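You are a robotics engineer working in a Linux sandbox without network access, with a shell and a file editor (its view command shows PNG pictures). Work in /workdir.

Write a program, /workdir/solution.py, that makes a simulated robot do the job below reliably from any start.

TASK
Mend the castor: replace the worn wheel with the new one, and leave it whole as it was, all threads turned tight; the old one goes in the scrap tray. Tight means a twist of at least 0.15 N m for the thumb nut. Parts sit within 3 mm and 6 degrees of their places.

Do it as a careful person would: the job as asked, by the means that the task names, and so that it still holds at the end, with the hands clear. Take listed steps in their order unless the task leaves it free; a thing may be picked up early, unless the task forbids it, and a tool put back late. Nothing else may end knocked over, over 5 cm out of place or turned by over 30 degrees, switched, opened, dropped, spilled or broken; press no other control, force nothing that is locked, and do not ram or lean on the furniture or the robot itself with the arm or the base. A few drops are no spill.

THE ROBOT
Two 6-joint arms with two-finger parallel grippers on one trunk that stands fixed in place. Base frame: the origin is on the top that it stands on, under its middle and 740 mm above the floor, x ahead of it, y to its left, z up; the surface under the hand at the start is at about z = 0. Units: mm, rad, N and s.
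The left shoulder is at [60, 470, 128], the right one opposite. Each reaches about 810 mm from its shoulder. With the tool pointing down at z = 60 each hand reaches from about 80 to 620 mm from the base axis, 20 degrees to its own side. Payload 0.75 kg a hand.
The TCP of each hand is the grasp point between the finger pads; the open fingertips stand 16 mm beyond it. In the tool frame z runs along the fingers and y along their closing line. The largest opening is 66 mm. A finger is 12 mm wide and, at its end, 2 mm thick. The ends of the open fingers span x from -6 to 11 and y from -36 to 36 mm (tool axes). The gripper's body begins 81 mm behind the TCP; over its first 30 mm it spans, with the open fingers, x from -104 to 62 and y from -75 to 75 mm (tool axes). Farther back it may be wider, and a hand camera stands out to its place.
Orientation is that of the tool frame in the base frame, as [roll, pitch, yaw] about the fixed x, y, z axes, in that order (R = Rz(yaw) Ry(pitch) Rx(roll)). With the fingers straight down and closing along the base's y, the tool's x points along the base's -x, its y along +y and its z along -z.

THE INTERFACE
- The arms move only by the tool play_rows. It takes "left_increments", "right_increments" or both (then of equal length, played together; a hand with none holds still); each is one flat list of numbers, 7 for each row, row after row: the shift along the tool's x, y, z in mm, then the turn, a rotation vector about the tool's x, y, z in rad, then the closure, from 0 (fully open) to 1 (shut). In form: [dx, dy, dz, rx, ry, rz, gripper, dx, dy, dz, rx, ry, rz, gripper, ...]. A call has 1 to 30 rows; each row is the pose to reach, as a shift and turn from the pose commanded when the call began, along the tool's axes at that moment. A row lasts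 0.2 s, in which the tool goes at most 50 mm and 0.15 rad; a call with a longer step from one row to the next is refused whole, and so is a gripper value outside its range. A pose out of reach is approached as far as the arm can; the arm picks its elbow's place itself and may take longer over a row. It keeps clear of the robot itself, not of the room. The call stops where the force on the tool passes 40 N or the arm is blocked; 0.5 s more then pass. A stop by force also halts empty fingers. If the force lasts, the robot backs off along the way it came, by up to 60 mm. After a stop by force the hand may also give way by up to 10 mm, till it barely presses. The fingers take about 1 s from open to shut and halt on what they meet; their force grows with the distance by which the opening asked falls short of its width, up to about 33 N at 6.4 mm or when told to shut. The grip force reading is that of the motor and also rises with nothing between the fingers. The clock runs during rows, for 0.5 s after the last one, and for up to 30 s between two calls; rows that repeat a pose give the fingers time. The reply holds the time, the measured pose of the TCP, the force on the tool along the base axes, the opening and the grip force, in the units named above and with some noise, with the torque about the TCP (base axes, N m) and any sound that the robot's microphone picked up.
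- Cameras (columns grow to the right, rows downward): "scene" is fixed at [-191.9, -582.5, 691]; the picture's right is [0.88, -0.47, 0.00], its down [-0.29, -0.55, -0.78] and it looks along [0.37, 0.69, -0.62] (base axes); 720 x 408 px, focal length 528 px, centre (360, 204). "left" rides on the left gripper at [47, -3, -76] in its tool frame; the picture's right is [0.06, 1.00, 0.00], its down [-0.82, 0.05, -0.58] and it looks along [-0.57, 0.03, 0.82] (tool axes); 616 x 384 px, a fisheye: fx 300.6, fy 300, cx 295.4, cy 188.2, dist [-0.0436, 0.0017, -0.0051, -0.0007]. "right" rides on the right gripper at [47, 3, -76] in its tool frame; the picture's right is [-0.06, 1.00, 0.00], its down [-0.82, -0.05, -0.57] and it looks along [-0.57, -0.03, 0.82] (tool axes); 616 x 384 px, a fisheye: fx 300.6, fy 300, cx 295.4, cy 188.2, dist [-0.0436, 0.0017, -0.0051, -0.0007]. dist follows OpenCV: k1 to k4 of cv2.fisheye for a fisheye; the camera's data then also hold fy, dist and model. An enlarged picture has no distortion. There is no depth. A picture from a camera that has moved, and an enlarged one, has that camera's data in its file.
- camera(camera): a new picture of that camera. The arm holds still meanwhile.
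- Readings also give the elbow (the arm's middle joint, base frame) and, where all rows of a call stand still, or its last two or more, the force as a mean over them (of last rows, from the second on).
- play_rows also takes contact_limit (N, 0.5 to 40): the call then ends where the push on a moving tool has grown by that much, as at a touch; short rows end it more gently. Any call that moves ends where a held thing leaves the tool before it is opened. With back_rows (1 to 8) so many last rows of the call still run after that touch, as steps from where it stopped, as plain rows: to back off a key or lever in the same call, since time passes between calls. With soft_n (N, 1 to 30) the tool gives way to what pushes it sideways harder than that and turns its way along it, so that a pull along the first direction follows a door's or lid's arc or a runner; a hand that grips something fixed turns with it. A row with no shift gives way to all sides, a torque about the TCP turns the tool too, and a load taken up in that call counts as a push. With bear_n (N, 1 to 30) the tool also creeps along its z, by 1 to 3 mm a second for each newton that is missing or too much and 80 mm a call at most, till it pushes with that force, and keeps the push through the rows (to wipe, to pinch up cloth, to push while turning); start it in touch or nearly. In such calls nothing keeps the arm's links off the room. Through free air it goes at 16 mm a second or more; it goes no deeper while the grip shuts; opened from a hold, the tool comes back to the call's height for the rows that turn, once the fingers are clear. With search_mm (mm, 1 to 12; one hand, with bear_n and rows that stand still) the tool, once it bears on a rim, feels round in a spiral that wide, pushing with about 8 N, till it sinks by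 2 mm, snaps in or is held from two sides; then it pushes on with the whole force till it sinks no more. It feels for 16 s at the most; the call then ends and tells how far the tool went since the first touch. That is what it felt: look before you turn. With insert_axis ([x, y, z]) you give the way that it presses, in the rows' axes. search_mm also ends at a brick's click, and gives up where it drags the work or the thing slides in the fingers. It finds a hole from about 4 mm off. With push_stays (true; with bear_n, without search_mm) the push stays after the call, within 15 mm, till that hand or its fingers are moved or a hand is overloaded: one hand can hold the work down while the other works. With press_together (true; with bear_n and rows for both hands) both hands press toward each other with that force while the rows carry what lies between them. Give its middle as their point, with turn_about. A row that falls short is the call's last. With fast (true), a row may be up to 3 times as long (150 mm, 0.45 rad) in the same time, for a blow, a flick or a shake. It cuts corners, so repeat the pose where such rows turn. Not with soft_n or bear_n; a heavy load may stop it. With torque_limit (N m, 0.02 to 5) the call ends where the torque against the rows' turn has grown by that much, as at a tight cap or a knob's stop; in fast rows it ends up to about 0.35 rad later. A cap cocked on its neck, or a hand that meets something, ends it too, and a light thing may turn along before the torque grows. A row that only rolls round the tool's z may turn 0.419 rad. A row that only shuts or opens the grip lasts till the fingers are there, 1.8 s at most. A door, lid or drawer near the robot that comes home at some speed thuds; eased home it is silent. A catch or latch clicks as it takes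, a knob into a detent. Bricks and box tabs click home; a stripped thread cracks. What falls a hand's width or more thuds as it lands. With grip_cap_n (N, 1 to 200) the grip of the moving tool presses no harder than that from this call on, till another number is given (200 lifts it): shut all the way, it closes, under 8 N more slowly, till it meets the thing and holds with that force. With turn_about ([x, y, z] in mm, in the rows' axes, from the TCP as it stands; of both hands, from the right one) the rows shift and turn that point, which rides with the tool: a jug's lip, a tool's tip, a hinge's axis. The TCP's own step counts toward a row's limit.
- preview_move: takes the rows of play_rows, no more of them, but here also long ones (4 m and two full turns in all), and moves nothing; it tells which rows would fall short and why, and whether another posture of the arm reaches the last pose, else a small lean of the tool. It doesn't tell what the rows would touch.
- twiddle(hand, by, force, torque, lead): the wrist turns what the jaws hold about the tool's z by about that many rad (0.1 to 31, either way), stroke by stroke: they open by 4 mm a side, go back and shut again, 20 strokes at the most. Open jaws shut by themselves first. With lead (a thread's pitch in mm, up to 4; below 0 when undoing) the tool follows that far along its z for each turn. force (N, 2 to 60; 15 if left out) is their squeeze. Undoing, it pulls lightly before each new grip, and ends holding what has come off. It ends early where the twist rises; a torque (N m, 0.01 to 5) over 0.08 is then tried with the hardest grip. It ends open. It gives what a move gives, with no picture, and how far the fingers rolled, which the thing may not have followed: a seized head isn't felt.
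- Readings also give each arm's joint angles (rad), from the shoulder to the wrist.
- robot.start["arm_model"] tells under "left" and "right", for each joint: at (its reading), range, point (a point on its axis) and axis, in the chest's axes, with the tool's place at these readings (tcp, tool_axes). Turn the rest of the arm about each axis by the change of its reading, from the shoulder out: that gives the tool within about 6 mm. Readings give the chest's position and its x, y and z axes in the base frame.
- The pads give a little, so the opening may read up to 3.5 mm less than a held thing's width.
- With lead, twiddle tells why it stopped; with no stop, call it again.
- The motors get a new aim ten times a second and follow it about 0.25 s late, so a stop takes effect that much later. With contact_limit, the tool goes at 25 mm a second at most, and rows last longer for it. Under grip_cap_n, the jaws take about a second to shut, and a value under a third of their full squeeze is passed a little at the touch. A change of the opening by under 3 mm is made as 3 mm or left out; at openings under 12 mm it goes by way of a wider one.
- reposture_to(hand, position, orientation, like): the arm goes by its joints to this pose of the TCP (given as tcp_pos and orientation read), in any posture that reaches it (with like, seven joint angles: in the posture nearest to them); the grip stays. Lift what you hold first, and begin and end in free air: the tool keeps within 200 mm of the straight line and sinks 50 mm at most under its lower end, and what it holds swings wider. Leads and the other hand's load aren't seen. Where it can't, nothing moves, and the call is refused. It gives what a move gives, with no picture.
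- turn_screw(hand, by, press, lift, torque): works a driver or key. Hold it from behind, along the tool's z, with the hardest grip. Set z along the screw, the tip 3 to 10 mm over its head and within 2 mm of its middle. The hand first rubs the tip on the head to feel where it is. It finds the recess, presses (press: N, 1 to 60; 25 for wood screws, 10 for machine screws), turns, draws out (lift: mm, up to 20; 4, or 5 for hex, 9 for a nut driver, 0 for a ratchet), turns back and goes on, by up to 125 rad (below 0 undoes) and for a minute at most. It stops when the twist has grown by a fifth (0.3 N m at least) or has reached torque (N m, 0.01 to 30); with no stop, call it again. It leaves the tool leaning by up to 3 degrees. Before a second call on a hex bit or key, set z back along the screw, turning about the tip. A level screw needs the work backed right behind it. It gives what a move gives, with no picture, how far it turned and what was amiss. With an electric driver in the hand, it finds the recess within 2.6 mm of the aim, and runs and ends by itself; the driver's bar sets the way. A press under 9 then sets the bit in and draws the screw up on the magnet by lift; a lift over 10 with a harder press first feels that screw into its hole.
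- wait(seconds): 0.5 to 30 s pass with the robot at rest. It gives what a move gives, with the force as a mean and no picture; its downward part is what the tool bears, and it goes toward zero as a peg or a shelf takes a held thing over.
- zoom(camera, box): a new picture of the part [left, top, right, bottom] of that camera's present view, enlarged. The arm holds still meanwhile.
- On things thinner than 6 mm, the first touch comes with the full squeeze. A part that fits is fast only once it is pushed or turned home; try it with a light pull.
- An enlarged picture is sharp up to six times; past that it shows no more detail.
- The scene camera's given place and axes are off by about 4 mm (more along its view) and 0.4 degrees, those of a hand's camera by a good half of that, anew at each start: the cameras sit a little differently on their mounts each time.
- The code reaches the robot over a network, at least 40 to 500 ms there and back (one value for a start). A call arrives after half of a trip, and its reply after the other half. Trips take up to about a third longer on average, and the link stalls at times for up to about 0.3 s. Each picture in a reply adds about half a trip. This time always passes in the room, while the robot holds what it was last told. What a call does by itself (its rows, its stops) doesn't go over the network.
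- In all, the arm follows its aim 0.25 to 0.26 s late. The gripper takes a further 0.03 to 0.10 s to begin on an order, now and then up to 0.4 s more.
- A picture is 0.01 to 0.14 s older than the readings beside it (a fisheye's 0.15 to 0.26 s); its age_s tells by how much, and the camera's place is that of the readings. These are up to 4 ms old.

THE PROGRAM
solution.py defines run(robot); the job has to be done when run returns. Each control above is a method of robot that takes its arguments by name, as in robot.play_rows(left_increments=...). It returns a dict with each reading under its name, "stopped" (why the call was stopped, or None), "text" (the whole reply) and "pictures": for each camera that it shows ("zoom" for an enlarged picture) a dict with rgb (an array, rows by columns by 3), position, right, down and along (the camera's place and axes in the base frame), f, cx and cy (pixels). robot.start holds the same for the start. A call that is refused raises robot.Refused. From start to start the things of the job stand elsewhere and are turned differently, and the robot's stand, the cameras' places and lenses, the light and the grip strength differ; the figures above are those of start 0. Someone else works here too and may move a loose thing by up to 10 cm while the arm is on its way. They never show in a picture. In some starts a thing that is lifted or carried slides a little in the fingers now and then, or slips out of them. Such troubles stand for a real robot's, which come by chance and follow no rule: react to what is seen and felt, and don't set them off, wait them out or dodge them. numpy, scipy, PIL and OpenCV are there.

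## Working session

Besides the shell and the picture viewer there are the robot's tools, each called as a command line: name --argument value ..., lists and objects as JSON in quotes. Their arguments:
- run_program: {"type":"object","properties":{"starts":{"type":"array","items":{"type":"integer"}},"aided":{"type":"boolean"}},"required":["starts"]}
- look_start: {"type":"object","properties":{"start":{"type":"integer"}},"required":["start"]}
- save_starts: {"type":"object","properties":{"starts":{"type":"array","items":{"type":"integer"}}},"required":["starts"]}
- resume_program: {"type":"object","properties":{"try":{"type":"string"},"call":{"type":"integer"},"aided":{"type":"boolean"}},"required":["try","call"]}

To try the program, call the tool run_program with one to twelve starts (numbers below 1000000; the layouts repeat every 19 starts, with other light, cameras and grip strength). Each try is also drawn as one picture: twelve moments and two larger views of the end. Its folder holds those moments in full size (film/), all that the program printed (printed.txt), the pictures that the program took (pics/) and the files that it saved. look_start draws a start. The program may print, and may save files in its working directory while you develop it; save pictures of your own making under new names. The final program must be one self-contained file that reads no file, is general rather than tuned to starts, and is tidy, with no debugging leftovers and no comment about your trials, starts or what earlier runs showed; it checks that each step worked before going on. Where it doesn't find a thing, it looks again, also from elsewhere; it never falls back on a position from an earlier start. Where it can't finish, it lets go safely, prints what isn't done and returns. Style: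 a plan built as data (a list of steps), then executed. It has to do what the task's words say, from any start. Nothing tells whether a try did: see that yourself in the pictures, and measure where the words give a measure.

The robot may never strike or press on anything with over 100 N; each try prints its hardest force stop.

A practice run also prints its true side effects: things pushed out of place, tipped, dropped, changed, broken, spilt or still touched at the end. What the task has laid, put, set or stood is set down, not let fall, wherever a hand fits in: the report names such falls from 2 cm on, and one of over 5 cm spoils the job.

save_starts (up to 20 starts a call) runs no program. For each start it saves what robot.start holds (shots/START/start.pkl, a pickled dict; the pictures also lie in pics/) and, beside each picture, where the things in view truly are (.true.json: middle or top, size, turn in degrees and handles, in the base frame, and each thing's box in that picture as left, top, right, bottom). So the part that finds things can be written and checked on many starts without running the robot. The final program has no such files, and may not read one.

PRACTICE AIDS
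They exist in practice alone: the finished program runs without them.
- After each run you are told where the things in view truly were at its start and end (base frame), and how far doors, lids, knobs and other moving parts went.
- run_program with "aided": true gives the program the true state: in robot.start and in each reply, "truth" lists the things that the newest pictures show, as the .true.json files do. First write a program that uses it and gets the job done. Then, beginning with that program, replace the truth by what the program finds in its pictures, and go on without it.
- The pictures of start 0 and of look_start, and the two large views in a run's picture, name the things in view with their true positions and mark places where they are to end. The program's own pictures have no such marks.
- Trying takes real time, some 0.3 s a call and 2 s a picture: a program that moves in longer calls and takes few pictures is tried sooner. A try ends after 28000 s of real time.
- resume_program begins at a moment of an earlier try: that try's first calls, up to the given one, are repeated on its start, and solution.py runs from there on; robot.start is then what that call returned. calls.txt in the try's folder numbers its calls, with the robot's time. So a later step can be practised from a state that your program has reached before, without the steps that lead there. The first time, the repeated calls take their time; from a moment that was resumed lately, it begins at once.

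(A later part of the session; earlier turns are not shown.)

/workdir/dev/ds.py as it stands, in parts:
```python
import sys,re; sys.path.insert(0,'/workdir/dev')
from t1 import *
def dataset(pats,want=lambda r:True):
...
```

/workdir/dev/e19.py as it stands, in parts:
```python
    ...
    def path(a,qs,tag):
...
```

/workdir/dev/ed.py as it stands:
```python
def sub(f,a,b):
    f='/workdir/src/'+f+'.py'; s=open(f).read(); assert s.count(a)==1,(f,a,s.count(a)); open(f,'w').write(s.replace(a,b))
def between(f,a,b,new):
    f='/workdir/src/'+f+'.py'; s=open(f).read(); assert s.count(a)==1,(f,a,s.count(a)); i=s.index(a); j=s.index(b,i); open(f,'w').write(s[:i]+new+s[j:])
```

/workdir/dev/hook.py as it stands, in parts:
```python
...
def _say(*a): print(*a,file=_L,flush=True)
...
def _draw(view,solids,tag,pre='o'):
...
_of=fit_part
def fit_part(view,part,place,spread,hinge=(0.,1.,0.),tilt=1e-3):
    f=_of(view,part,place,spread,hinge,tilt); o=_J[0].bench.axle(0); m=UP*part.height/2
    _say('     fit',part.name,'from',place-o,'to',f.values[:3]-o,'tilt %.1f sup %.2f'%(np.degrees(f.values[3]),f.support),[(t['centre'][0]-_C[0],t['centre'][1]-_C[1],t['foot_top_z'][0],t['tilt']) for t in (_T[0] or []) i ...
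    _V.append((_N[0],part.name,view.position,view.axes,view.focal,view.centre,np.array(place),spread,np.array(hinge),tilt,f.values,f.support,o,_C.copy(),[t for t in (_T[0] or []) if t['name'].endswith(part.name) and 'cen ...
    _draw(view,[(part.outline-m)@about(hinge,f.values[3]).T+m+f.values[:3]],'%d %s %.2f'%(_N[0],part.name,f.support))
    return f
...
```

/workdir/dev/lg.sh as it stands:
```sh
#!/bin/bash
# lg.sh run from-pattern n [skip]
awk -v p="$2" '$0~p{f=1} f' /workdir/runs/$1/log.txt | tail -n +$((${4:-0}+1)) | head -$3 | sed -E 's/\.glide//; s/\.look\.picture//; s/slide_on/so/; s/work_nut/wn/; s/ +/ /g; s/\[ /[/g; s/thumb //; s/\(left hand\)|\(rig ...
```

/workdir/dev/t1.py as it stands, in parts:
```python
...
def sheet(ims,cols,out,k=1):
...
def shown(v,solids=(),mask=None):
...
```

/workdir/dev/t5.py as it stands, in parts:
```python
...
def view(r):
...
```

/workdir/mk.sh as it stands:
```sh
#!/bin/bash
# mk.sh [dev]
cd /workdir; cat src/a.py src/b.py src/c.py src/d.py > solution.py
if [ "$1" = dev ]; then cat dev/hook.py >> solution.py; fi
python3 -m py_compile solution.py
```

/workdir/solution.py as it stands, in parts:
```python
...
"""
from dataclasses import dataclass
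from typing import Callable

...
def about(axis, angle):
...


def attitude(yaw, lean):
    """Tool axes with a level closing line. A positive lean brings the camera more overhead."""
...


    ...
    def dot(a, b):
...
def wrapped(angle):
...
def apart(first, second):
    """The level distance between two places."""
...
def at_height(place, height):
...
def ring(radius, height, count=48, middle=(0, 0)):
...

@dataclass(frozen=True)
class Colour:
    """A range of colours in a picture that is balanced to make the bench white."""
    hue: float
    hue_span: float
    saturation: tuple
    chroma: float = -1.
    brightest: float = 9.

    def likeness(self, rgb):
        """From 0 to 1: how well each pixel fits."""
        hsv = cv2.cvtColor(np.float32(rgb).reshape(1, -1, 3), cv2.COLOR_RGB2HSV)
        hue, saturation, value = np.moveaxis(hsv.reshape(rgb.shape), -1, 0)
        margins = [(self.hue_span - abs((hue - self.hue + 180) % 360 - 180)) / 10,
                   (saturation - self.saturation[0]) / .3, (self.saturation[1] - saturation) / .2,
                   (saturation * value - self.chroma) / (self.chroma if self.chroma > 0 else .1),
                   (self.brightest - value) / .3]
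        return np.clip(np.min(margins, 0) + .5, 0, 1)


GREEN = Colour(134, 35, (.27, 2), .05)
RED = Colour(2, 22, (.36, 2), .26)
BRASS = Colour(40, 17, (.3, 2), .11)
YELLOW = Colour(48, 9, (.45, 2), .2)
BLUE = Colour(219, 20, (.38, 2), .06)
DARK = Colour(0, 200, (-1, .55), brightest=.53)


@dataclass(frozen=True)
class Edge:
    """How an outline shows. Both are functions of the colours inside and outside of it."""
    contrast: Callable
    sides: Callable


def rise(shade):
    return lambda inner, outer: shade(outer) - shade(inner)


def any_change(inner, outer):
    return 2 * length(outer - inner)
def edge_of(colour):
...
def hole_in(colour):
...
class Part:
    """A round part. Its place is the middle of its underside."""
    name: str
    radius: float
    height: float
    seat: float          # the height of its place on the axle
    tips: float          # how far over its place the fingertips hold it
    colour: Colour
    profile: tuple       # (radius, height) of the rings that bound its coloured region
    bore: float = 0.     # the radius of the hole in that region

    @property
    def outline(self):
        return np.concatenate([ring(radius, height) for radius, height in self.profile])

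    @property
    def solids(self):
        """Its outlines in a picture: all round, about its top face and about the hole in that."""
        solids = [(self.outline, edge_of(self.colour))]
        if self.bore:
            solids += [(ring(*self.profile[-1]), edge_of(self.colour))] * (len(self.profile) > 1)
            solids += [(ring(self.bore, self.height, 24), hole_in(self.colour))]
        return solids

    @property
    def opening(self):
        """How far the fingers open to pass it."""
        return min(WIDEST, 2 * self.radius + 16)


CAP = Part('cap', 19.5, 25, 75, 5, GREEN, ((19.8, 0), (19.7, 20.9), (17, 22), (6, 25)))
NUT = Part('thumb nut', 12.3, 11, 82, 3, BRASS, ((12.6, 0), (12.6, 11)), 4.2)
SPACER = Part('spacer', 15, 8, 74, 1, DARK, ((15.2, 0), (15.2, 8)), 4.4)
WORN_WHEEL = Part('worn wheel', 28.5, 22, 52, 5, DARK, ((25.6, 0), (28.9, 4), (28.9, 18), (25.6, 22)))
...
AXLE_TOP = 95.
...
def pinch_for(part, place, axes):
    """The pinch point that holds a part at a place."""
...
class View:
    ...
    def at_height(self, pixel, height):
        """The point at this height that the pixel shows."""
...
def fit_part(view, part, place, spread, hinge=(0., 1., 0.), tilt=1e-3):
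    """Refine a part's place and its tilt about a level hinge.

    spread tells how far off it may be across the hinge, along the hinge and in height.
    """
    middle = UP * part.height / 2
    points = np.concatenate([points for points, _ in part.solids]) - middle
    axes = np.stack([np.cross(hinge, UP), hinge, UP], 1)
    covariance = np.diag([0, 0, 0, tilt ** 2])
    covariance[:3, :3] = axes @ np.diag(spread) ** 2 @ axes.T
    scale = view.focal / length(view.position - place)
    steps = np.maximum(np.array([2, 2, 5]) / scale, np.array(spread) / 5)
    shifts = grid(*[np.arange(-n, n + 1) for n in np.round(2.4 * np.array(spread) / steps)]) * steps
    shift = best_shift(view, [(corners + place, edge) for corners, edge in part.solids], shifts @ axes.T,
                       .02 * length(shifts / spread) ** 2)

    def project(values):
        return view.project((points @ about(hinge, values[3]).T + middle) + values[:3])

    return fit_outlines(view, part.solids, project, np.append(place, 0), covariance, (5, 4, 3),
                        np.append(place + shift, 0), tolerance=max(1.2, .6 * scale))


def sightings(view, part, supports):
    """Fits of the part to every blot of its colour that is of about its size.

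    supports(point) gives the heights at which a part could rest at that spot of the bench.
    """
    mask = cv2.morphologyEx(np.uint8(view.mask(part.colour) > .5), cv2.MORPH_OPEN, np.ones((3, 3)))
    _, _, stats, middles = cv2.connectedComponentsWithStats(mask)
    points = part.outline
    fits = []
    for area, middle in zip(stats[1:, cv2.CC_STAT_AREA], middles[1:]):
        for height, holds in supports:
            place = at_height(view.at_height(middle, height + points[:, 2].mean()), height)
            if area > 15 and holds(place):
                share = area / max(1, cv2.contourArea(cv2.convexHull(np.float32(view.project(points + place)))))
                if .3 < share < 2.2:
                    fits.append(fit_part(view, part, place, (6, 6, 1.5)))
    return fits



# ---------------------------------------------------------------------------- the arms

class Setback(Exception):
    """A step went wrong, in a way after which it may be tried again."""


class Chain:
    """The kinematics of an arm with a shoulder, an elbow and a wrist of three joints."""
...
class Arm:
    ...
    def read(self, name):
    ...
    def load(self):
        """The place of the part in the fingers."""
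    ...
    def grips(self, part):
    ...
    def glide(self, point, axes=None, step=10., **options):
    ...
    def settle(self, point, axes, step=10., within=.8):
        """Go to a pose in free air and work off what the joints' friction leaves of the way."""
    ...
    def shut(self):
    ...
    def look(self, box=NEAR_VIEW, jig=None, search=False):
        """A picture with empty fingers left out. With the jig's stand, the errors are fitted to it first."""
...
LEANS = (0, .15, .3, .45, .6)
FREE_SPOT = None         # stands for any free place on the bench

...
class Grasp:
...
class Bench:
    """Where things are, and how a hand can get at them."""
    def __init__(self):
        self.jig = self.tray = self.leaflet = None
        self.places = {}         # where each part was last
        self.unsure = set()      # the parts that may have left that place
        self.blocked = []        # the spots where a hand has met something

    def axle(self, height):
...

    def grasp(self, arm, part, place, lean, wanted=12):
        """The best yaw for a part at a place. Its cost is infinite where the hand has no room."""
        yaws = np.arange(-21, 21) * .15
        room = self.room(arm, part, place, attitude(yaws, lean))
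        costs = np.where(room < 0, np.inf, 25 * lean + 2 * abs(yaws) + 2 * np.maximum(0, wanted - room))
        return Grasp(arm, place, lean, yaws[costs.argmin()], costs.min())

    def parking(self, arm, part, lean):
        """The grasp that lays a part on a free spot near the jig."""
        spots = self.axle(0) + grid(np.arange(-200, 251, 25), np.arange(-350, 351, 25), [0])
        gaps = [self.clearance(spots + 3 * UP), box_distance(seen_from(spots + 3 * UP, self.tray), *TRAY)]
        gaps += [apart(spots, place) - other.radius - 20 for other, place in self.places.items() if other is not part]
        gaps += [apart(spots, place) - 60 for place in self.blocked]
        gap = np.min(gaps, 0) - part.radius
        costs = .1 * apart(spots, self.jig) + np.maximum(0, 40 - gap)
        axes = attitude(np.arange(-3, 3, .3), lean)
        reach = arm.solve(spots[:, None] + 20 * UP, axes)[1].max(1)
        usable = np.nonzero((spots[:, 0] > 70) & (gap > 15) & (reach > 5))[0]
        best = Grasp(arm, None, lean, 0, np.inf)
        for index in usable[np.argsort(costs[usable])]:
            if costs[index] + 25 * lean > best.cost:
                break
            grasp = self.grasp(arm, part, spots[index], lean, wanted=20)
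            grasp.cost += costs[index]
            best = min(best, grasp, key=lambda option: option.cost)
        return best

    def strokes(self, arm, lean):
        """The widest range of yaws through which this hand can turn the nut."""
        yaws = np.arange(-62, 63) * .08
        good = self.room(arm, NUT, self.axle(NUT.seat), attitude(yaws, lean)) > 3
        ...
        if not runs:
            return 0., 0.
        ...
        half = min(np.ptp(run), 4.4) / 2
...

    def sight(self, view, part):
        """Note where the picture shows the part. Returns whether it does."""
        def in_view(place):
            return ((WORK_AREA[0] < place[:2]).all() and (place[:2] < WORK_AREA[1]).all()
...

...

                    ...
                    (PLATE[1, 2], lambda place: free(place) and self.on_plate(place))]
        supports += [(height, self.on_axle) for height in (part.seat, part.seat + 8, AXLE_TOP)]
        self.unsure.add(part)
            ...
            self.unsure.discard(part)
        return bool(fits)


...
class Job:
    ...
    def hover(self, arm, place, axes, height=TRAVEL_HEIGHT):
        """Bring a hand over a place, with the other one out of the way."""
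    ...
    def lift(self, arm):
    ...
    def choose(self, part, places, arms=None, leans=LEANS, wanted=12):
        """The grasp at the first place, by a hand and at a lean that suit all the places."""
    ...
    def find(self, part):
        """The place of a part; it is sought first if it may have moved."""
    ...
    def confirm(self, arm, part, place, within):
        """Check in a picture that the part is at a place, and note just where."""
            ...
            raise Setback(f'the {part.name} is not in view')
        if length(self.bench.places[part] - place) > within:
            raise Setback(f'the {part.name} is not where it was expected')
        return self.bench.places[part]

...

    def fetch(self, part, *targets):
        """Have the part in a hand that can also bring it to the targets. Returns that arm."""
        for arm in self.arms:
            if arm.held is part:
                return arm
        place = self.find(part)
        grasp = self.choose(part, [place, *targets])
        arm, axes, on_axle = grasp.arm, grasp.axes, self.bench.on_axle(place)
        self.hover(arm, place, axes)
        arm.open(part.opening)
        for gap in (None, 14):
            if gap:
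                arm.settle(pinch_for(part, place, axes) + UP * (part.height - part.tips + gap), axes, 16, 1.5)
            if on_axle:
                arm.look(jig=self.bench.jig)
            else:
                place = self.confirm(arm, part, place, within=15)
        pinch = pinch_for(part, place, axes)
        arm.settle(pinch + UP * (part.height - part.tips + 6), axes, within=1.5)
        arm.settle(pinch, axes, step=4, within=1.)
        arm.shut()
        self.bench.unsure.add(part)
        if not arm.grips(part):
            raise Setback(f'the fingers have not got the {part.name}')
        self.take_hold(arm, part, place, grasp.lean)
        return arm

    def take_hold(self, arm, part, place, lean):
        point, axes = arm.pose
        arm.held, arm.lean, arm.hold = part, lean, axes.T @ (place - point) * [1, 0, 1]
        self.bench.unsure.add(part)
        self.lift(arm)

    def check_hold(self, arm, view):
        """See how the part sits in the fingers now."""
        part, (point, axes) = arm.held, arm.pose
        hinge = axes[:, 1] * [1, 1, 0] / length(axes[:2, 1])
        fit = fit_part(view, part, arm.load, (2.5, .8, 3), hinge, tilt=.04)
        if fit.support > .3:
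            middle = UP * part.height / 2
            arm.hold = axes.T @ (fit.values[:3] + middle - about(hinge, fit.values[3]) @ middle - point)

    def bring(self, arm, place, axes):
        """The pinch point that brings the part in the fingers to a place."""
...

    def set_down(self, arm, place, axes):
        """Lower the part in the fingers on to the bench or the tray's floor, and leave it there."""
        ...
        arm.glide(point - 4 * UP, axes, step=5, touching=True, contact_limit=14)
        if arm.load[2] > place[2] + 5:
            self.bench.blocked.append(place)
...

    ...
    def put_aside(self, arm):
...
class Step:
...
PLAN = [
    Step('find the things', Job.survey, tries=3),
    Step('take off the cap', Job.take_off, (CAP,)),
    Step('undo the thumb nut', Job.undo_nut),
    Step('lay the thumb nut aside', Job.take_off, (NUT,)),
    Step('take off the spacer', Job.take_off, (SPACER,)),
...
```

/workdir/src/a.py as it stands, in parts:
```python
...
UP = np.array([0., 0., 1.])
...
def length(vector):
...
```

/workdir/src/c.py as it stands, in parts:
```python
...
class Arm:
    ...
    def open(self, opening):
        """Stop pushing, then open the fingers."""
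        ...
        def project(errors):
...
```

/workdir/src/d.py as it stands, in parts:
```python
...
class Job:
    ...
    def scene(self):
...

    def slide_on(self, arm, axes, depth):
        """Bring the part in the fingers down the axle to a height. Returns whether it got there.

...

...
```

```bash
cd /workdir && for s in 119 112 113; do f=runs/033_start$s/log.txt; n=$(grep -n "no longer" $f | head -1 | cut -d: -f1); sed -n "$((n-4)),$((n+7))p" $f | sed -E 's/ +/ /g; s/\[ /[/g; s/\.glide//; s/slide_on/so/; s/\(left hand\)|\(right hand\)//' | cut -c1-215; echo; done; grep -A12 "not where it was" runs/033_start113/log.txt | head -8 | cut -c1-150
```

```text
186 359s l glide n7 [-0.2 1.2 106.6] y0.95 t25.9 F[0 0 -5] T0.02 w24.1
187 362s l take_hold.lift n8 [-0.8 2.1 135.1] y0.94 t25.8 F[0 0 -5] T0.00 w24.1 load[-1.3 1.3 128.6] true[-1 0 128 t1 y-86]
===== lay the thumb nut aside real 190 s
188 365s l put_aside.hover.cross n17 [93.2 75.1 137.5] y0.82 t26.3 F[1 -1 1] T-0.02 w0.0 load[92.7 74.3 131.1] true[60 188 -5 t90 y12] STOP 11 : the held thing left the tool; the commanded pose is now the |heard: th
!!!!! the thumb nut is no longer in the fingers
189 366s l open n1 [93.2 75.1 137.4] y0.82 t26.3 F[1 0 1] T-0.02 w16.0
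190 zoom find.near_and_far.look.picture
191 camera find.near_and_far.lookouts.scene
 fit thumb nut from [60.7 194.2 0. ] to [61.1 195.1 0. ] tilt -0.0 sup 0.65 [((60), (188), -5, 90)]
192 370s l find.near_and_far.lookouts.rest.cross n15 [131. 293.5 298.2] y0.00 t0.5 F[0 0 -4] T-0.02 w16.0
193 camera find.near_and_far.lookouts.scene
 fit thumb nut from [60.7 194.2 0. ] to [61.1 194.9 0. ] tilt -0.0 sup 0.68 [((60), (188), -5, 90)]

143 261s r fetch.settle n9 [-96.1 80.6 10.7] y0.15 t0.2 F[0 2 3] T0.06 w66.0
144 263s r fetch.shut n1 [-96.5 80. 9.2] y0.15 t0.2 F[-2 -7 2] T0.05 w56.4
145 266s r fetch.take_hold.lift n12 [-97.7 79. 72.7] y0.15 t0.5 F[0 1 -2] T-0.00 w56.4 load[-97.5 79. 63.8] true[-98 79 63 t0 y54]
146 268s r fetch.take_hold.lift n12 [-98. 78.8 103.7] y0.15 t0.4 F[-2 -2 -1] T0.02 w0.0 load[-97.8 78.8 94.7] true[-98 80 0 t0 y61] STOP 6 : the held thing left the tool; the commanded pose is now the
!!!!! the new wheel is no longer in the fingers
147 269s r open n1 [-98.5 78.7 103.6] y0.14 t0.6 F[0 -4 -1] T-0.01 w15.9
148 271s r lift n6 [-99.2 78.4 130.6] y0.15 t0.9 F[1 1 -3] T0.00 w15.9
149 zoom find.near_and_far.look.picture
 fit new wheel from [-98.9 79.9 0. ] to [-97.7 80. 0.3] tilt -0.0 sup 1.00 [((-98), (80), 0, 0)]
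150 273s r fetch.hover.cross n6 [-97.6 79.5 136.9] y0.15 t0.3 F[2 4 0] T-0.04 w15.9
151 274s r fetch.open n1 [-96.7 81.1 136.8] y0.15 t0.3 F[2 5 -1] T0.05 w65.7
152 zoom fetch.confirm.look.picture

136 250s r fetch.settle n2 [0.4 -0.2 85.9] y-0.00 t0.1 F[0 1 2] T0.07 w66.0
137 252s r fetch.settle n9 [-0.2 0.5 62.3] y0.00 t0.2 F[0 0 2] T0.03 w66.0
138 254s r fetch.shut n1 [-0.3 0.4 62.2] y0.00 t0.1 F[-1 -2 4] T0.02 w56.9
139 257s r fetch.take_hold.lift n16 [-0.8 0.3 101.6] y-0.00 t0.1 F[0 -1 0] T0.03 w0.0 load[-0.6 0.2 91.4] true[0 0 52 t0 y-90] STOP 9 : the held thing left the tool; the commanded pose is now the
!!!!! the worn wheel is no longer in the fingers
140 258s r open n1 [-1. 0.4 101.6] y0.00 t0.2 F[0 1 -1] T-0.01 w16.0
141 260s r lift n6 [-1.7 -0.2 132.9] y0.00 t0.4 F[1 0 -4] T-0.04 w16.0
142 zoom find.near_and_far.look.picture
 fit worn wheel from [0.5 -0. 52. ] to [-0.4 -0.2 51.5] tilt -0.0 sup 0.99 [((0), (0), 52, 0)]
 fit worn wheel from [-1.9 0. 60. ] to [-1.1 0.1 59.8] tilt 0.0 sup 0.58 [((0), (0), 52, 0)]
143 262s r fetch.hover.cross n6 [-0.6 -0.2 134.7] y0.00 t0.3 F[2 5 0] T-0.04 w16.0
144 263s r fetch.open n1 [-0.6 -0.3 135. ] y0.00 t0.3 F[3 6 -1] T-0.03 w65.8

!!!!! the tray is not where it was
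155 camera find_tray.find_stand.lookouts.scene
156 286s r find_tray.find_stand.lookouts.rest.cross n16 [ -15.4 -309.4  299.9] y0.00 t0.1 F[ 0  0 -3] T0.04 w56.9 load[ -14.8 -310.   289.1] true[-8 -
157 camera find_tray.find_stand.lookouts.scene
158 zoom find_tray.find_stand.lookouts
159 zoom find_tray.find_stand.lookouts
160 zoom find_tray.find_stand.lookouts
161 zoom find_tray.find_stand.lookouts
```

```bash
cd /workdir && ls runs/033_start119/o*.jpg | tail -42 | tr '\n' ' ' | sed 's#runs/033_start119/##g'; grep "fit thumb nut" runs/033_start119/log.txt | tail -8 | cut -c1-150
```

```text
o237.jpg o241.jpg o243.jpg o250.jpg o252.jpg o260.jpg o264.jpg o267.jpg o270.jpg o279.jpg o281.jpg o286.jpg o290.jpg o293.jpg o294.jpg o295.jpg o297.jpg o298.jpg o301.jpg o302.jpg o303.jpg o305.jpg o306.jpg o309.jpg o310.jpg o311.jpg o313.jpg o314.jpg o315.jpg o317.jpg o318.jpg o321.jpg o322.jpg o323.jpg o325.jpg o326.jpg o329.jpg o330.jpg o331.jpg o333.jpg o334.jpg o337.jpg      fit thumb nut from [ 60.1 190.   -0.1] to [ 56.9 190.4  -0.1] tilt -0.0 sup 0.38 [((60), (188), -5, 90)]
     fit thumb nut from [ 56.3 189.3   0. ] to [ 56.9 189.5  -0. ] tilt 0.0 sup 0.38 [((60), (188), -5, 90)]
     fit thumb nut from [ 56.2 189.2   0. ] to [ 55.5 188.    0. ] tilt -0.0 sup 0.44 [((60), (188), -5, 90)]
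     fit thumb nut from [ 59.9 193.4   0. ] to [ 58.8 191.9  -0.1] tilt -0.0 sup 0.67 [((60), (188), -5, 90)]
     fit thumb nut from [ 59.9 193.6   0. ] to [ 58.7 192.2  -0.1] tilt -0.0 sup 0.67 [((60), (188), -5, 90)]
     fit thumb nut from [ 59.7 191.7   0. ] to [ 60.  190.1  -0.1] tilt 0.0 sup 0.72 [((60), (188), -5, 90)]
     fit thumb nut from [ 60.  190.1  -0.1] to [ 57.4 188.3  -0.1] tilt -0.0 sup 0.37 [((60), (188), -5, 90)]
     fit thumb nut from [ 56.3 189.1   0. ] to [ 57.4 188.   -0.1] tilt -0.0 sup 0.40 [((60), (188), -5, 90)]
```

```bash
cd /workdir && python3 -c "
import sys; sys.path.insert(0,'dev')
from ds import *
D=dataset(['033_start119','025_start5'],lambda r:r['name']=='thumb nut' and r['tilt']>45)+dataset(['033_start100'],lambda r:r['name']=='thumb nut' and r['kind']=='bench')
ims=[];seen=set()
for r in D:
    v=r['view']; p=r['true']+UP*8; d=length(v.position-p); key=(r['run'],r['tilt']//45,int(d//40))
    if key in seen or d>420: continue
    seen.add(key); c=np.int32(v.project(p)); h=int(26*v.focal/d); im=shown(v)[max(0,c[1]-h):c[1]+h,max(0,c[0]-h):c[0]+h]
    if im.size: im=cv2.resize(im,(240,240),interpolation=cv2.INTER_CUBIC); cv2.putText(im,'%s %d t%d d%d'%(r['run'][4:],r['n'],r['tilt'],d),(2,14),0,.5,(255,0,0)); ims.append(im)
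sheet(ims[:10],5,'v/s.png')"; grep -n "tray" runs/033_start113/log.txt | head -3 | cut -c1-120; grep -B3 "not where it was$" runs/033_start113/log.txt | cut -c1-150
```

```text
5:4 camera find_tray.find_stand.lookouts.scene
6:5 camera find_tray.find_stand.lookouts.scene
7:6 zoom find_tray.find_stand.lookouts
153 282s r hover.cross n21 [ -12.3 -255.9  135.6] y0.45 t1.1 F[3 3 0] T0.00 w56.9 load[ -11.9 -255.6  125.4] true[-7 -256 124 t1 y-63]
154 zoom look.picture
     fit worn wheel from [ -11.9 -255.6  125.4] to [ -11.6 -256.1  124.7] tilt -0.6 sup 0.99 [((-7), (-256), 124, 1)]
!!!!! the tray is not where it was
```

View /workdir/v/s.png

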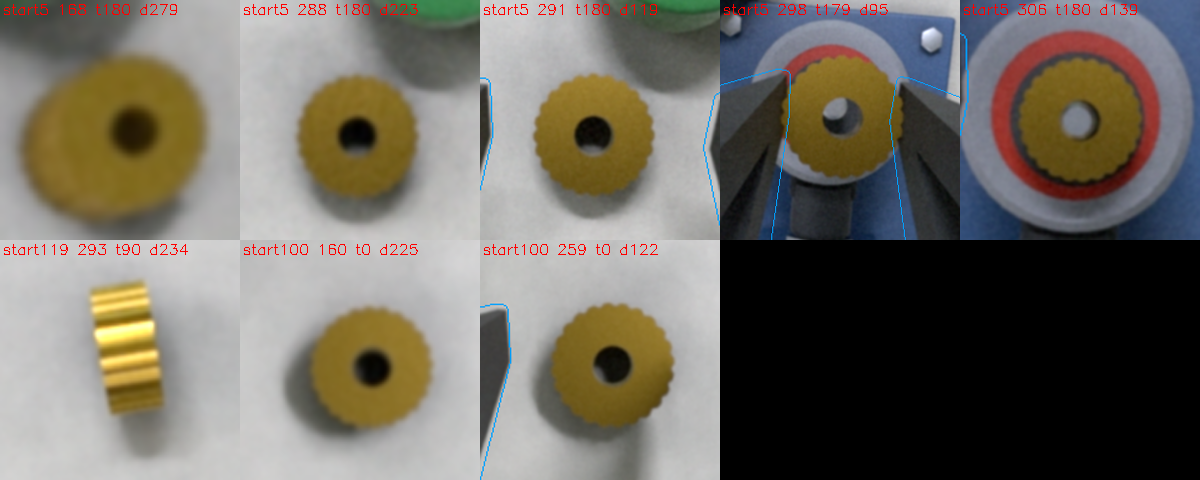

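```bash
cd /workdir && dev/lg.sh 025_start5 "^299 " 16 | grep -v align | cut -c1-150; tail -8 runs/025_start5/printed.txt | cut -c1-120; grep "twist n" runs/025_start5/log.txt | tail -4 | sed -E 's/ +/ /g' | cut -c1-130; python3 -c "
import sys; sys.path.insert(0,'dev')
from t1 import *
sheet([np.array(Image.open('runs/033_start113/o154.jpg')),np.array(Image.open(sorted(glob.glob('runs/033_start113/pics/*scene.png'))[-3]).convert('RGB'))],2,'v/s.png',.7)"; grep "^jig" runs/033_start113/log.txt
```

```text
299 640s l so.settle n6 [1.3 -0.4 115.4] y0.00 t25.5 F[0 0 2] T-0.00 w24.8 load[1.3 -0.6 106.9] true[2 0 107 t179 y-47]
300 zoom so
 fit nut from [1.4 -0.5 106.7] to [1.2 -0.6 106.9] tilt -0.4 sup 0.64 [((2), (0), 107, 179)]
 fit nut from [1.4 -0.5 106.7] to [1.2 -0.6 107. ] tilt -0.2 sup 0.64 [((2), (0), 107, 179)]
301 643s l so.settle n6 [0.5 0. 107.4] y0.00 t25.8 F[0 -1 2] T-0.01 w24.8 load[0.3 -0.2 99.1] true[0 0 99 t179 y-47]
302 645s l so n7 [-0.1 -0.3 98.1] y-0.00 t25.8 F[1 -1 2] T-0.03 w24.8 load[-0.3 -0.5 89.7] true[0 0 90 t179 y-48]
303 647s l let_go.open n2 [-0.2 -0.2 97.8] y-0.00 t25.8 F[0 -1 2] T0.04 w24.8
304 648s l let_go.open n1 [-1.4 0.2 96.3] y-0.01 t26.0 F[0 3 0] T-0.02 w40.7
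305 650s l let_go.lift n7 [-4.6 2.3 133.7] y-0.02 t26.3 F[0 0 -4] T0.01 w40.7
306 zoom let_go.confirm
 fit nut from [0. 0. 90.] to [-0.4 0.7 85.7] tilt 0.0 sup 1.00 [((0), (1), 82, 180)]
===== turn the nut tight real 257 s
307 654s l wn.hover.cross n14 [3.3 -1.6 138.7] y1.12 t34.9 F[2 -6 0] T-0.08 w40.7 true[0 1 82 t180 y-47]
308 656s l wn.open n1 [3.3 -1.5 138.6] y1.12 t34.9 F[2 -5 0] T-0.09 w40.7 true[0 1 82 t180 y-47]
Setback (turn the thumb nut tight): the fingers have not got the nut
Setback (turn the thumb nut tight): the fingers have not got the nut
Setback (turn the thumb nut tight): the fingers have not got the nut
Setback (turn the thumb nut tight): the fingers have not got the nut
Setback (turn the thumb nut tight): the fingers have not got the nut
Setback (turn the thumb nut tight): the fingers have not got the nut
Not done: turn the thumb nut tight; put the cap on; press the cap home; take the hands clear
calls 401 robot time 814.7 real 322
379 775s l work_nut.twist n14 [ 0.3 -1.3 98.9] y-0.47 t25.8 F[-2 7 -1] T-0.01 w23.3 true[0 0 83 t179 y154]
382 781s l work_nut.swing_back.twist n14 [ 0.2 -2.3 102.8] y0.89 t26.3 F[ 2 -7 0] T0.02 w40.3 true[0 0 82 t180 y154]
389 792s l work_nut.twist n14 [ 0.9 -0.6 98.6] y-0.48 t25.6 F[-2 2 -2] T-0.02 w23.3 true[0 1 83 t179 y81]
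392 799s l work_nut.swing_back.twist n14 [ 1.8 1.3 100.8] y0.88 t25.9 F[ 3 -6 0] T0.02 w40.3 true[0 0 82 t180 y81]
jig [244.1 -71.   -0. ] tray [ 231.3 -327.9   -0.1] leaflet [ 429.2 -121.2    0.2] new [286.8  54.1   0.1]
```

View /workdir/v/s.png

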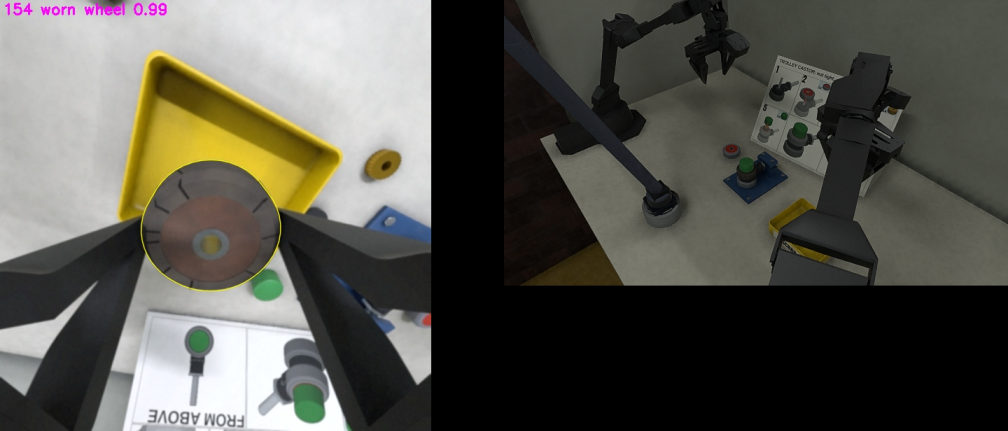

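```bash
cd /workdir && rm -rf src_v2 && cp -r src src_v2 && cat > /tmp/e8.py <<'EOF'
import sys; sys.path.insert(0,'/workdir/dev')
from ed import *
sub('a',"from dataclasses import dataclass\n","from dataclasses import dataclass, field, replace\n")
between('a',"@dataclass(frozen=True)\nclass Part:","    @property\n    def opening",'''@dataclass(frozen=True)
class Part:
    """A round part. Its place is the point under its middle, at the height of its underside."""
    name: str
    radius: float
    height: float
    seat: float          # the height of its place on the axle
    grip: float          # how far over its place the fingertips hold it
    colour: Colour
    profile: tuple       # (radius, height) of the rings that bound its coloured region
    bore: float = 0.     # the radius of the hole in that region
    top: tuple = field(default=(0., 0., 1.), compare=False)      # the way in which its top faces

    def facing(self, top):
        return replace(self, top=tuple(top))

    @property
    def on_side(self):
        return abs(self.top[2]) < .1

    @property
    def tall(self):
        return 2 * self.radius if self.on_side else self.height

    @property
    def tips(self):
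        return self.radius - 8 if self.on_side else self.grip

    @property
    def outline(self):
        points = np.concatenate([ring(radius, height) for radius, height in self.profile])
        hinge = about(UP, np.arctan2(self.top[1], self.top[0]))[:, 1]
        return (points - UP * self.height / 2) @ about(hinge, np.arccos(self.top[2])).T + UP * self.tall / 2

    @property
    def solids(self):
        """Its outlines in a picture: all round, about its upper face and about the hole in that."""
        solids = [(self.outline, edge_of(self.colour))]
        if self.bore and not self.on_side:
            solids += [(ring(*self.profile[-1]), edge_of(self.colour))] * (len(self.profile) > 1)
            solids += [(ring(self.bore, self.height, 24), hole_in(self.colour))]
        return solids

''')
between('b',"def fit_part(","    covariance = np.diag([0",'''def fit_part(view, part, place, spread, yaw=0., hinge=UP, turn=.2):
    """Refine a part's place and its turn about a hinge.

    spread tells how far off the place may be, along axes at the given yaw.
    """
    middle = UP * part.tall / 2
    points = np.concatenate([points for points, _ in part.solids]) - middle
    axes = about(UP, yaw)
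''')
sub('b',"np.diag([0, 0, 0, tilt ** 2])","np.diag([0, 0, 0, turn ** 2])")
between('b',"def sightings(","    return fits",'''def sightings(view, part, supports):
    """Fits of the part to every blot of its colour that is of about its size, each with the part as it lies.

    supports lists heights at which a part could rest, each with a test of where. A small part is
    also tried on its side where it doesn't fit well lying flat.
    """
    mask = cv2.morphologyEx(np.uint8(view.mask(part.colour) > .5), cv2.MORPH_OPEN, np.ones((3, 3)))
    _, _, stats, middles = cv2.connectedComponentsWithStats(mask)

    def tried(lying, area, middle, height, holds):
        points = lying.outline
        place = at_height(view.at_height(middle, height + points[:, 2].mean()), height)
        expected = cv2.contourArea(cv2.convexHull(np.float32(view.project(points + place))))
        if not (.3 * expected < area < 2.2 * expected and holds(place)):
            return []
        fit = fit_part(view, lying, place, (6, 6, 1.5))
        return [(fit, lying.facing(about(UP, fit.values[3]) @ lying.top) if lying.on_side else lying)]

    fits = []
    for area, middle in zip(stats[1:, cv2.CC_STAT_AREA], middles[1:]):
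        for height, holds in supports if area > 15 else ():
            flat = tried(part, area, middle, height, holds)
            fits += flat
            if part.radius < 25 and height < 10 and not any(fit.support > .82 for fit, _ in flat):
                for top in ring(1, 0, 16):
                    fits += tried(part.facing(top), area, middle, height, holds)
''')
sub('d',"""        self.unsure = set()      # the parts that may have left that place
""","""        self.lies = {}           # how each part lay there, if not upright
        self.unsure = set()      # the parts that may have left that place
""")
between('d',"    def grasp(self","        return Grasp(arm, place, lean, yaws",'''    def grasp(self, arm, part, place, lean, wanted=12, yaws=np.arange(-21, 21) * .15):
        """The best yaw for a part at a place. Its cost is infinite where the hand has no room."""
        room = self.room(arm, part, place, attitude(yaws, lean))
        costs = np.where(room < 0, np.inf, 25 * abs(lean) + 2 * abs(yaws) + 2 * np.maximum(0, wanted - room))
''')
sub('d',"for other, place in self.places.items() if other is not part]","for other, place in self.places.items() if other != part]")
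sub('d',"if costs[index] + 25 * lean > best.cost:","if costs[index] + 25 * abs(lean) > best.cost:")
sub('d',"    def strokes(self",'''    def tipping(self, arms, part, place):
        """Grasps that take a part which is not upright and lay it down so that it tips a quarter turn."""
        takes = []
        for arm in arms:
            for lean, turn in SIDE_TIPS if part.on_side else UPSIDE_DOWN_TIPS:
                yaw = np.arctan2(part.top[1], part.top[0]) + np.pi * (turn > 0)
                choice = {'yaws': wrapped(np.array([yaw]))} if part.on_side else {}
                takes.append((self.grasp(arm, part, place, lean, **choice), lean + turn))
        for take, lean in sorted(takes, key=lambda option: option[0].cost + 40 * abs(option[1])):
            if take.cost < np.inf:
                lay = self.parking(take.arm, part, lean)
                if lay.cost < np.inf:
                    return take, lay
        raise Setback(f'no hand has room to turn the {part.name} over')

    def strokes(self''')
sub('d',"FREE_SPOT = None ","""# The leans at which a part is taken, and by how much it is then tilted, to make it tip over.
SIDE_TIPS = [(sign * lean, -sign * turn) for sign in (1, -1) for lean, turn in ((.55, 1.1), (.3, 1.), (.1, .85))]
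UPSIDE_DOWN_TIPS = [(.7, -1.4), (-.7, 1.4)]
FREE_SPOT = None """)
between('d','        """Note where the picture shows the part.',"        def in_view",'''        """Note where and how the picture shows the part. Returns whether it does.

        Which face is up doesn't show, and is taken to be as expected.
        """
''')
between('d',"        supports += [(height, self.on_axle)","        return bool(fits)",'''        supports += [(height, lambda place: apart(place, self.jig) < WORN_WHEEL.radius)
                     for height in {part.seat, part.seat + 8, SPACER.seat, AXLE_TOP}]
        self.unsure.add(part)
        expected = np.array(self.lies.get(part, part).top)
        flat = part.facing(UP if expected[2] > -.1 else -UP)
        fits = [(fit, lying) for fit, lying in sightings(view, flat, supports)
                if fit.support > (.8 if lying.on_side else .72)]
        if fits:
            fit, lying = max(fits, key=lambda pair: pair[0].support + .04 * expected @ pair[1].top)
            self.places[part], self.lies[part] = fit.values[:3], lying
            self.unsure.discard(part)
''')
sub('d',"""        self.lies = {}           # how each part lay there, if not upright
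""","""        self.lies = {}           # each part as it lay there
""")
sub('d',"""        if length(self.bench.places[part] - place) > within:
            raise Setback(f'the {part.name} is not where it was expected')
""","""        elif np.dot(self.bench.lies[part].top, part.top) < .9:
            raise Setback(f'the {part.name} does not lie as it was expected to')
        if length(self.bench.places[part] - place) > within:
            raise Setback(f'the {part.name} is not where it was expected')
""")
between('d',"    def fetch(self","    def bring(self",'''    def fetch(self, part, *targets):
        """Have the part upright in a hand that can also bring it to the targets. Returns that arm."""
        for arm in self.arms:
            if arm.held is part:
                return arm
            if arm.held:
                self.put_aside(arm)
        for _ in range(5):
            place = self.find(part)
            lying = self.bench.lies.get(part, part)
            if lying.top[2] > .9:
                return self.pick_up(part, self.choose(part, [place, *targets]))
            self.tip_over(lying, place)
        raise Setback(f'the {part.name} does not come to stand upright')

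    def pick_up(self, part, grasp):
        arm, place, on_axle = grasp.arm, grasp.place, self.bench.on_axle(grasp.place)
        axes = attitude(grasp.yaw, max(grasp.lean, 0))
        over = UP * (part.tall - part.tips)
        self.hover(arm, place, axes)
        arm.open(part.opening)
        for gap in (None, 14):
            if gap:
                arm.settle(pinch_for(part, place, axes) + over + gap * UP, axes, 16, 1.5)
            if on_axle:
                arm.look(jig=self.bench.jig)
            else:
                place = self.confirm(arm, part, place, within=15)
        pinch = pinch_for(part, place, grasp.axes)
        arm.settle(pinch + over + 6 * UP, grasp.axes, within=1.5)
        arm.settle(pinch, grasp.axes, step=4, within=1.)
        arm.shut()
        self.bench.unsure.add(part)
        if not arm.grips(part):
            raise Setback(f'the fingers have not got the {part.name}')
        self.take_hold(arm, part, place, grasp.lean)
        return arm

    def tip_over(self, part, place):
        """Bring a part that is upside down on to its side, or one that is on its side upright."""
        take, lay = self.bench.tipping(self.working, part, place)
        arm = self.pick_up(part, take)
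        turn = lay.axes @ take.axes.T
        points = (part.outline + take.axes @ arm.hold) @ turn.T
        arm.lean, arm.hold = lay.lean, lay.axes.T @ at_height(points.mean(0), points[:, 2].min())
        self.bench.lies[part] = part.facing(turn @ part.top)
        self.hover(arm, lay.place, lay.axes)
        self.touch_down(arm, lay.place, lay.axes)
        arm.open(part.opening)
        self.lift(arm)
        self.hover(arm, lay.place, self.choose(part, [lay.place], [arm]).axes)

    def take_hold(self, arm, part, place, lean):
        point, axes = arm.pose
        arm.held, arm.lean, arm.hold = part, lean, axes.T @ (place - point) * [1, 0, 1]
        self.bench.unsure.add(part)
        self.lift(arm)

    def check_hold(self, arm, view):
        """See how the part sits in the fingers now."""
        part, (point, axes) = arm.held, arm.pose
        yaw = arm.yaw(0)
        hinge = about(UP, yaw)[:, 1]
        fit = fit_part(view, part, arm.load, (2.5, .8, 3), yaw, hinge, turn=.04)
        if fit.support > .3:
            middle = UP * part.tall / 2
            arm.hold = axes.T @ (fit.values[:3] + middle - about(hinge, fit.values[3]) @ middle - point)

''')
between('d',"    def set_down(self","        if arm.load[2] > place[2] + 5:",'''    def touch_down(self, arm, place, axes):
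        point = self.bring(arm, place, axes)
        self.bench.places[arm.held] = place
        arm.glide(point + 48 * UP, axes, step=14)
        arm.glide(point - 4 * UP, axes, step=5, touching=True, contact_limit=14)

    def set_down(self, arm, place, axes):
        """Lower the part in the fingers on to the bench or the tray's floor, and leave it there."""
        part = arm.held
        self.touch_down(arm, place, axes)
''')
EOF
python3 /tmp/e8.py && python3 - <<'EOF'
s=open('/workdir/dev/hook.py').read()
s=s.replace("def fit_part(view,part,place,spread,hinge=(0.,1.,0.),tilt=1e-3):\n    f=_of(view,part,place,spread,hinge,tilt); o=_J[0].bench.axle(0); m=UP*part.height/2\n",
"def fit_part(view,part,place,spread,yaw=0.,hinge=UP,turn=.2):\n    f=_of(view,part,place,spread,yaw,hinge,turn); o=_J[0].bench.axle(0); m=UP*part.tall/2; tilt=turn if turn<.1 else 0\n    if spread[0]==6 and part.on_side: return f\n")
s+='''
_osi=Bench.sight
def _sight(self,view,part):
    r=_osi(self,view,part)
    if r:
        l=self.lies[part]; _say('     sight',part.name,self.places[part]-self.axle(0),'top',np.array(l.top)); _draw(view,[l.outline+self.places[part]],'%d %s sighted'%(_N[0],part.name),'s')
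    return r
Bench.sight=_sight
'''
open('/workdir/dev/hook.py','w').write(s)
EOF
cat > dev/exp_tip.py <<'EOF'
def _spoil(job,part):
    B=job.bench; B.lies[part]=part.facing(-UP)
    job.put_aside(job.fetch(part,FREE_SPOT))
    arm=job.busy[0]; job.hover(arm,B.places[part],attitude(0,0)); job.bench.unsure.add(part); job.find(part)
    B.lies[part]=part.facing(-UP)
    job.put_aside(job.fetch(part,FREE_SPOT))
PLAN[2:]=[Step('spoil cap',_spoil,(CAP,),2),PLAN[2],PLAN[3],Step('spoil nut',_spoil,(NUT,),2)]
EOF
./mk.sh dev && cat dev/exp_tip.py >> solution.py && python3 -m py_compile solution.py && python3 dev/t4.py | head -3 | cut -c1-200
```

```text
0 cal l0.15/0.0(4) r0.15/-0.6(8) no hand has room for the cap 0.3s
1 cal l0.30/0.1(8) r0.45/-0.3(12) no hand has room for the cap 0.3s
2 cal l0.00/0.0(0) r0.45/-1.2(14) no hand has room for the cap 0.3s
```

run_program --starts '[3,13]' --aided true

```text
start 3: the program ran to its end; ended at 122 s after 60 calls; force stops 0; side effects: none; picture: runs/034_start3/film.png
truly, at the start (base frame, mm): new wheel middle [212.0, 132.0, 11.0], turned -49.0 degrees; hub cap middle [240.0, -20.0, 87.0], turned -90.0 degrees; worn wheel middle [240.0, -20.0, 63.0], turned -90.0 degrees; scrap tray top [240.0, -260.0, 4.0], turned -90.0 degrees; leaflet middle [497.0, 86.0, 133.0], turned -77.0 degrees; scrap tray middle [240.0, -260.0, 20.0], turned -90.0 degrees
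truly, at the end (base frame, mm): new wheel middle [212.0, 132.0, 11.0], turned -49.0 degrees; spacer middle [240.0, -20.0, 78.0], turned -90.0 degrees; thumb nut middle [240.0, -20.0, 88.0], turned -90.0 degrees; hub cap middle [113.0, -52.0, 19.0], turned 22.0 degrees; worn wheel middle [240.0, -20.0, 63.0], turned -90.0 degrees; scrap tray top [240.0, -260.0, 4.0], turned -90.0 degrees; scrap tray middle [240.0, -260.0, 20.0], turned -90.0 degrees
Setback (spoil cap): the right hand was stopped on its way
Setback (spoil cap): the right hand was stopped on its way
Not done: spoil cap; undo the thumb nut; lay the thumb nut aside; spoil nut
calls 60 robot time 122.0 real 61

start 13: the program ran to its end; ended at 514 s after 256 calls; force stops 0; side effects: none; picture: runs/034_start13/film.png
truly, at the start (base frame, mm): new wheel middle [230.0, 228.0, 11.0], turned -11.0 degrees; hub cap middle [190.0, 80.0, 87.0], turned -90.0 degrees; worn wheel middle [190.0, 80.0, 63.0], turned -90.0 degrees; scrap tray top [190.0, -160.0, 4.0], turned -90.0 degrees; leaflet middle [435.0, 183.0, 133.0], turned -75.0 degrees; scrap tray middle [190.0, -160.0, 20.0], turned -90.0 degrees
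truly, at the end (base frame, mm): new wheel middle [230.0, 228.0, 11.0], turned -11.0 degrees; spacer middle [190.0, 81.0, 78.0], turned -90.0 degrees; thumb nut middle [89.0, 128.0, 12.0], turned 166.0 degrees; hub cap middle [313.0, -45.0, 13.0], turned -149.0 degrees; worn wheel middle [190.0, 80.0, 63.0], turned -90.0 degrees; scrap tray top [190.0, -160.0, 4.0], turned -90.0 degrees; leaflet middle [435.0, 183.0, 133.0], turned -75.0 degrees; scrap tray middle [190.0, -160.0, 20.0], turned -90.0 degrees
Setback (spoil nut): no hand has room to turn the thumb nut over
Setback (spoil nut): the left hand was stopped on its way
Not done: spoil nut
calls 256 robot time 514.2 real 224
```

```bash
cd /workdir; ls; wc -l src/* src_v2/*; cat mk.sh; ls runs | tail -8
```

```text
__pycache__
dev
mk.sh
pics
runs
shots
solution.py
src
src_v1
src_v2
start0
v
   323 src/a.py
   234 src/b.py
   350 src/c.py
   695 src/d.py
   305 src_v2/a.py
   224 src_v2/b.py
   350 src_v2/c.py
   637 src_v2/d.py
  3118 total
#!/bin/bash
# mk.sh [dev]
cd /workdir; cat src/a.py src/b.py src/c.py src/d.py > solution.py
if [ "$1" = dev ]; then cat dev/hook.py >> solution.py; fi
python3 -m py_compile solution.py
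033_start113
033_start114
033_start115
033_start116
033_start117
033_start119
034_start13
034_start3
```

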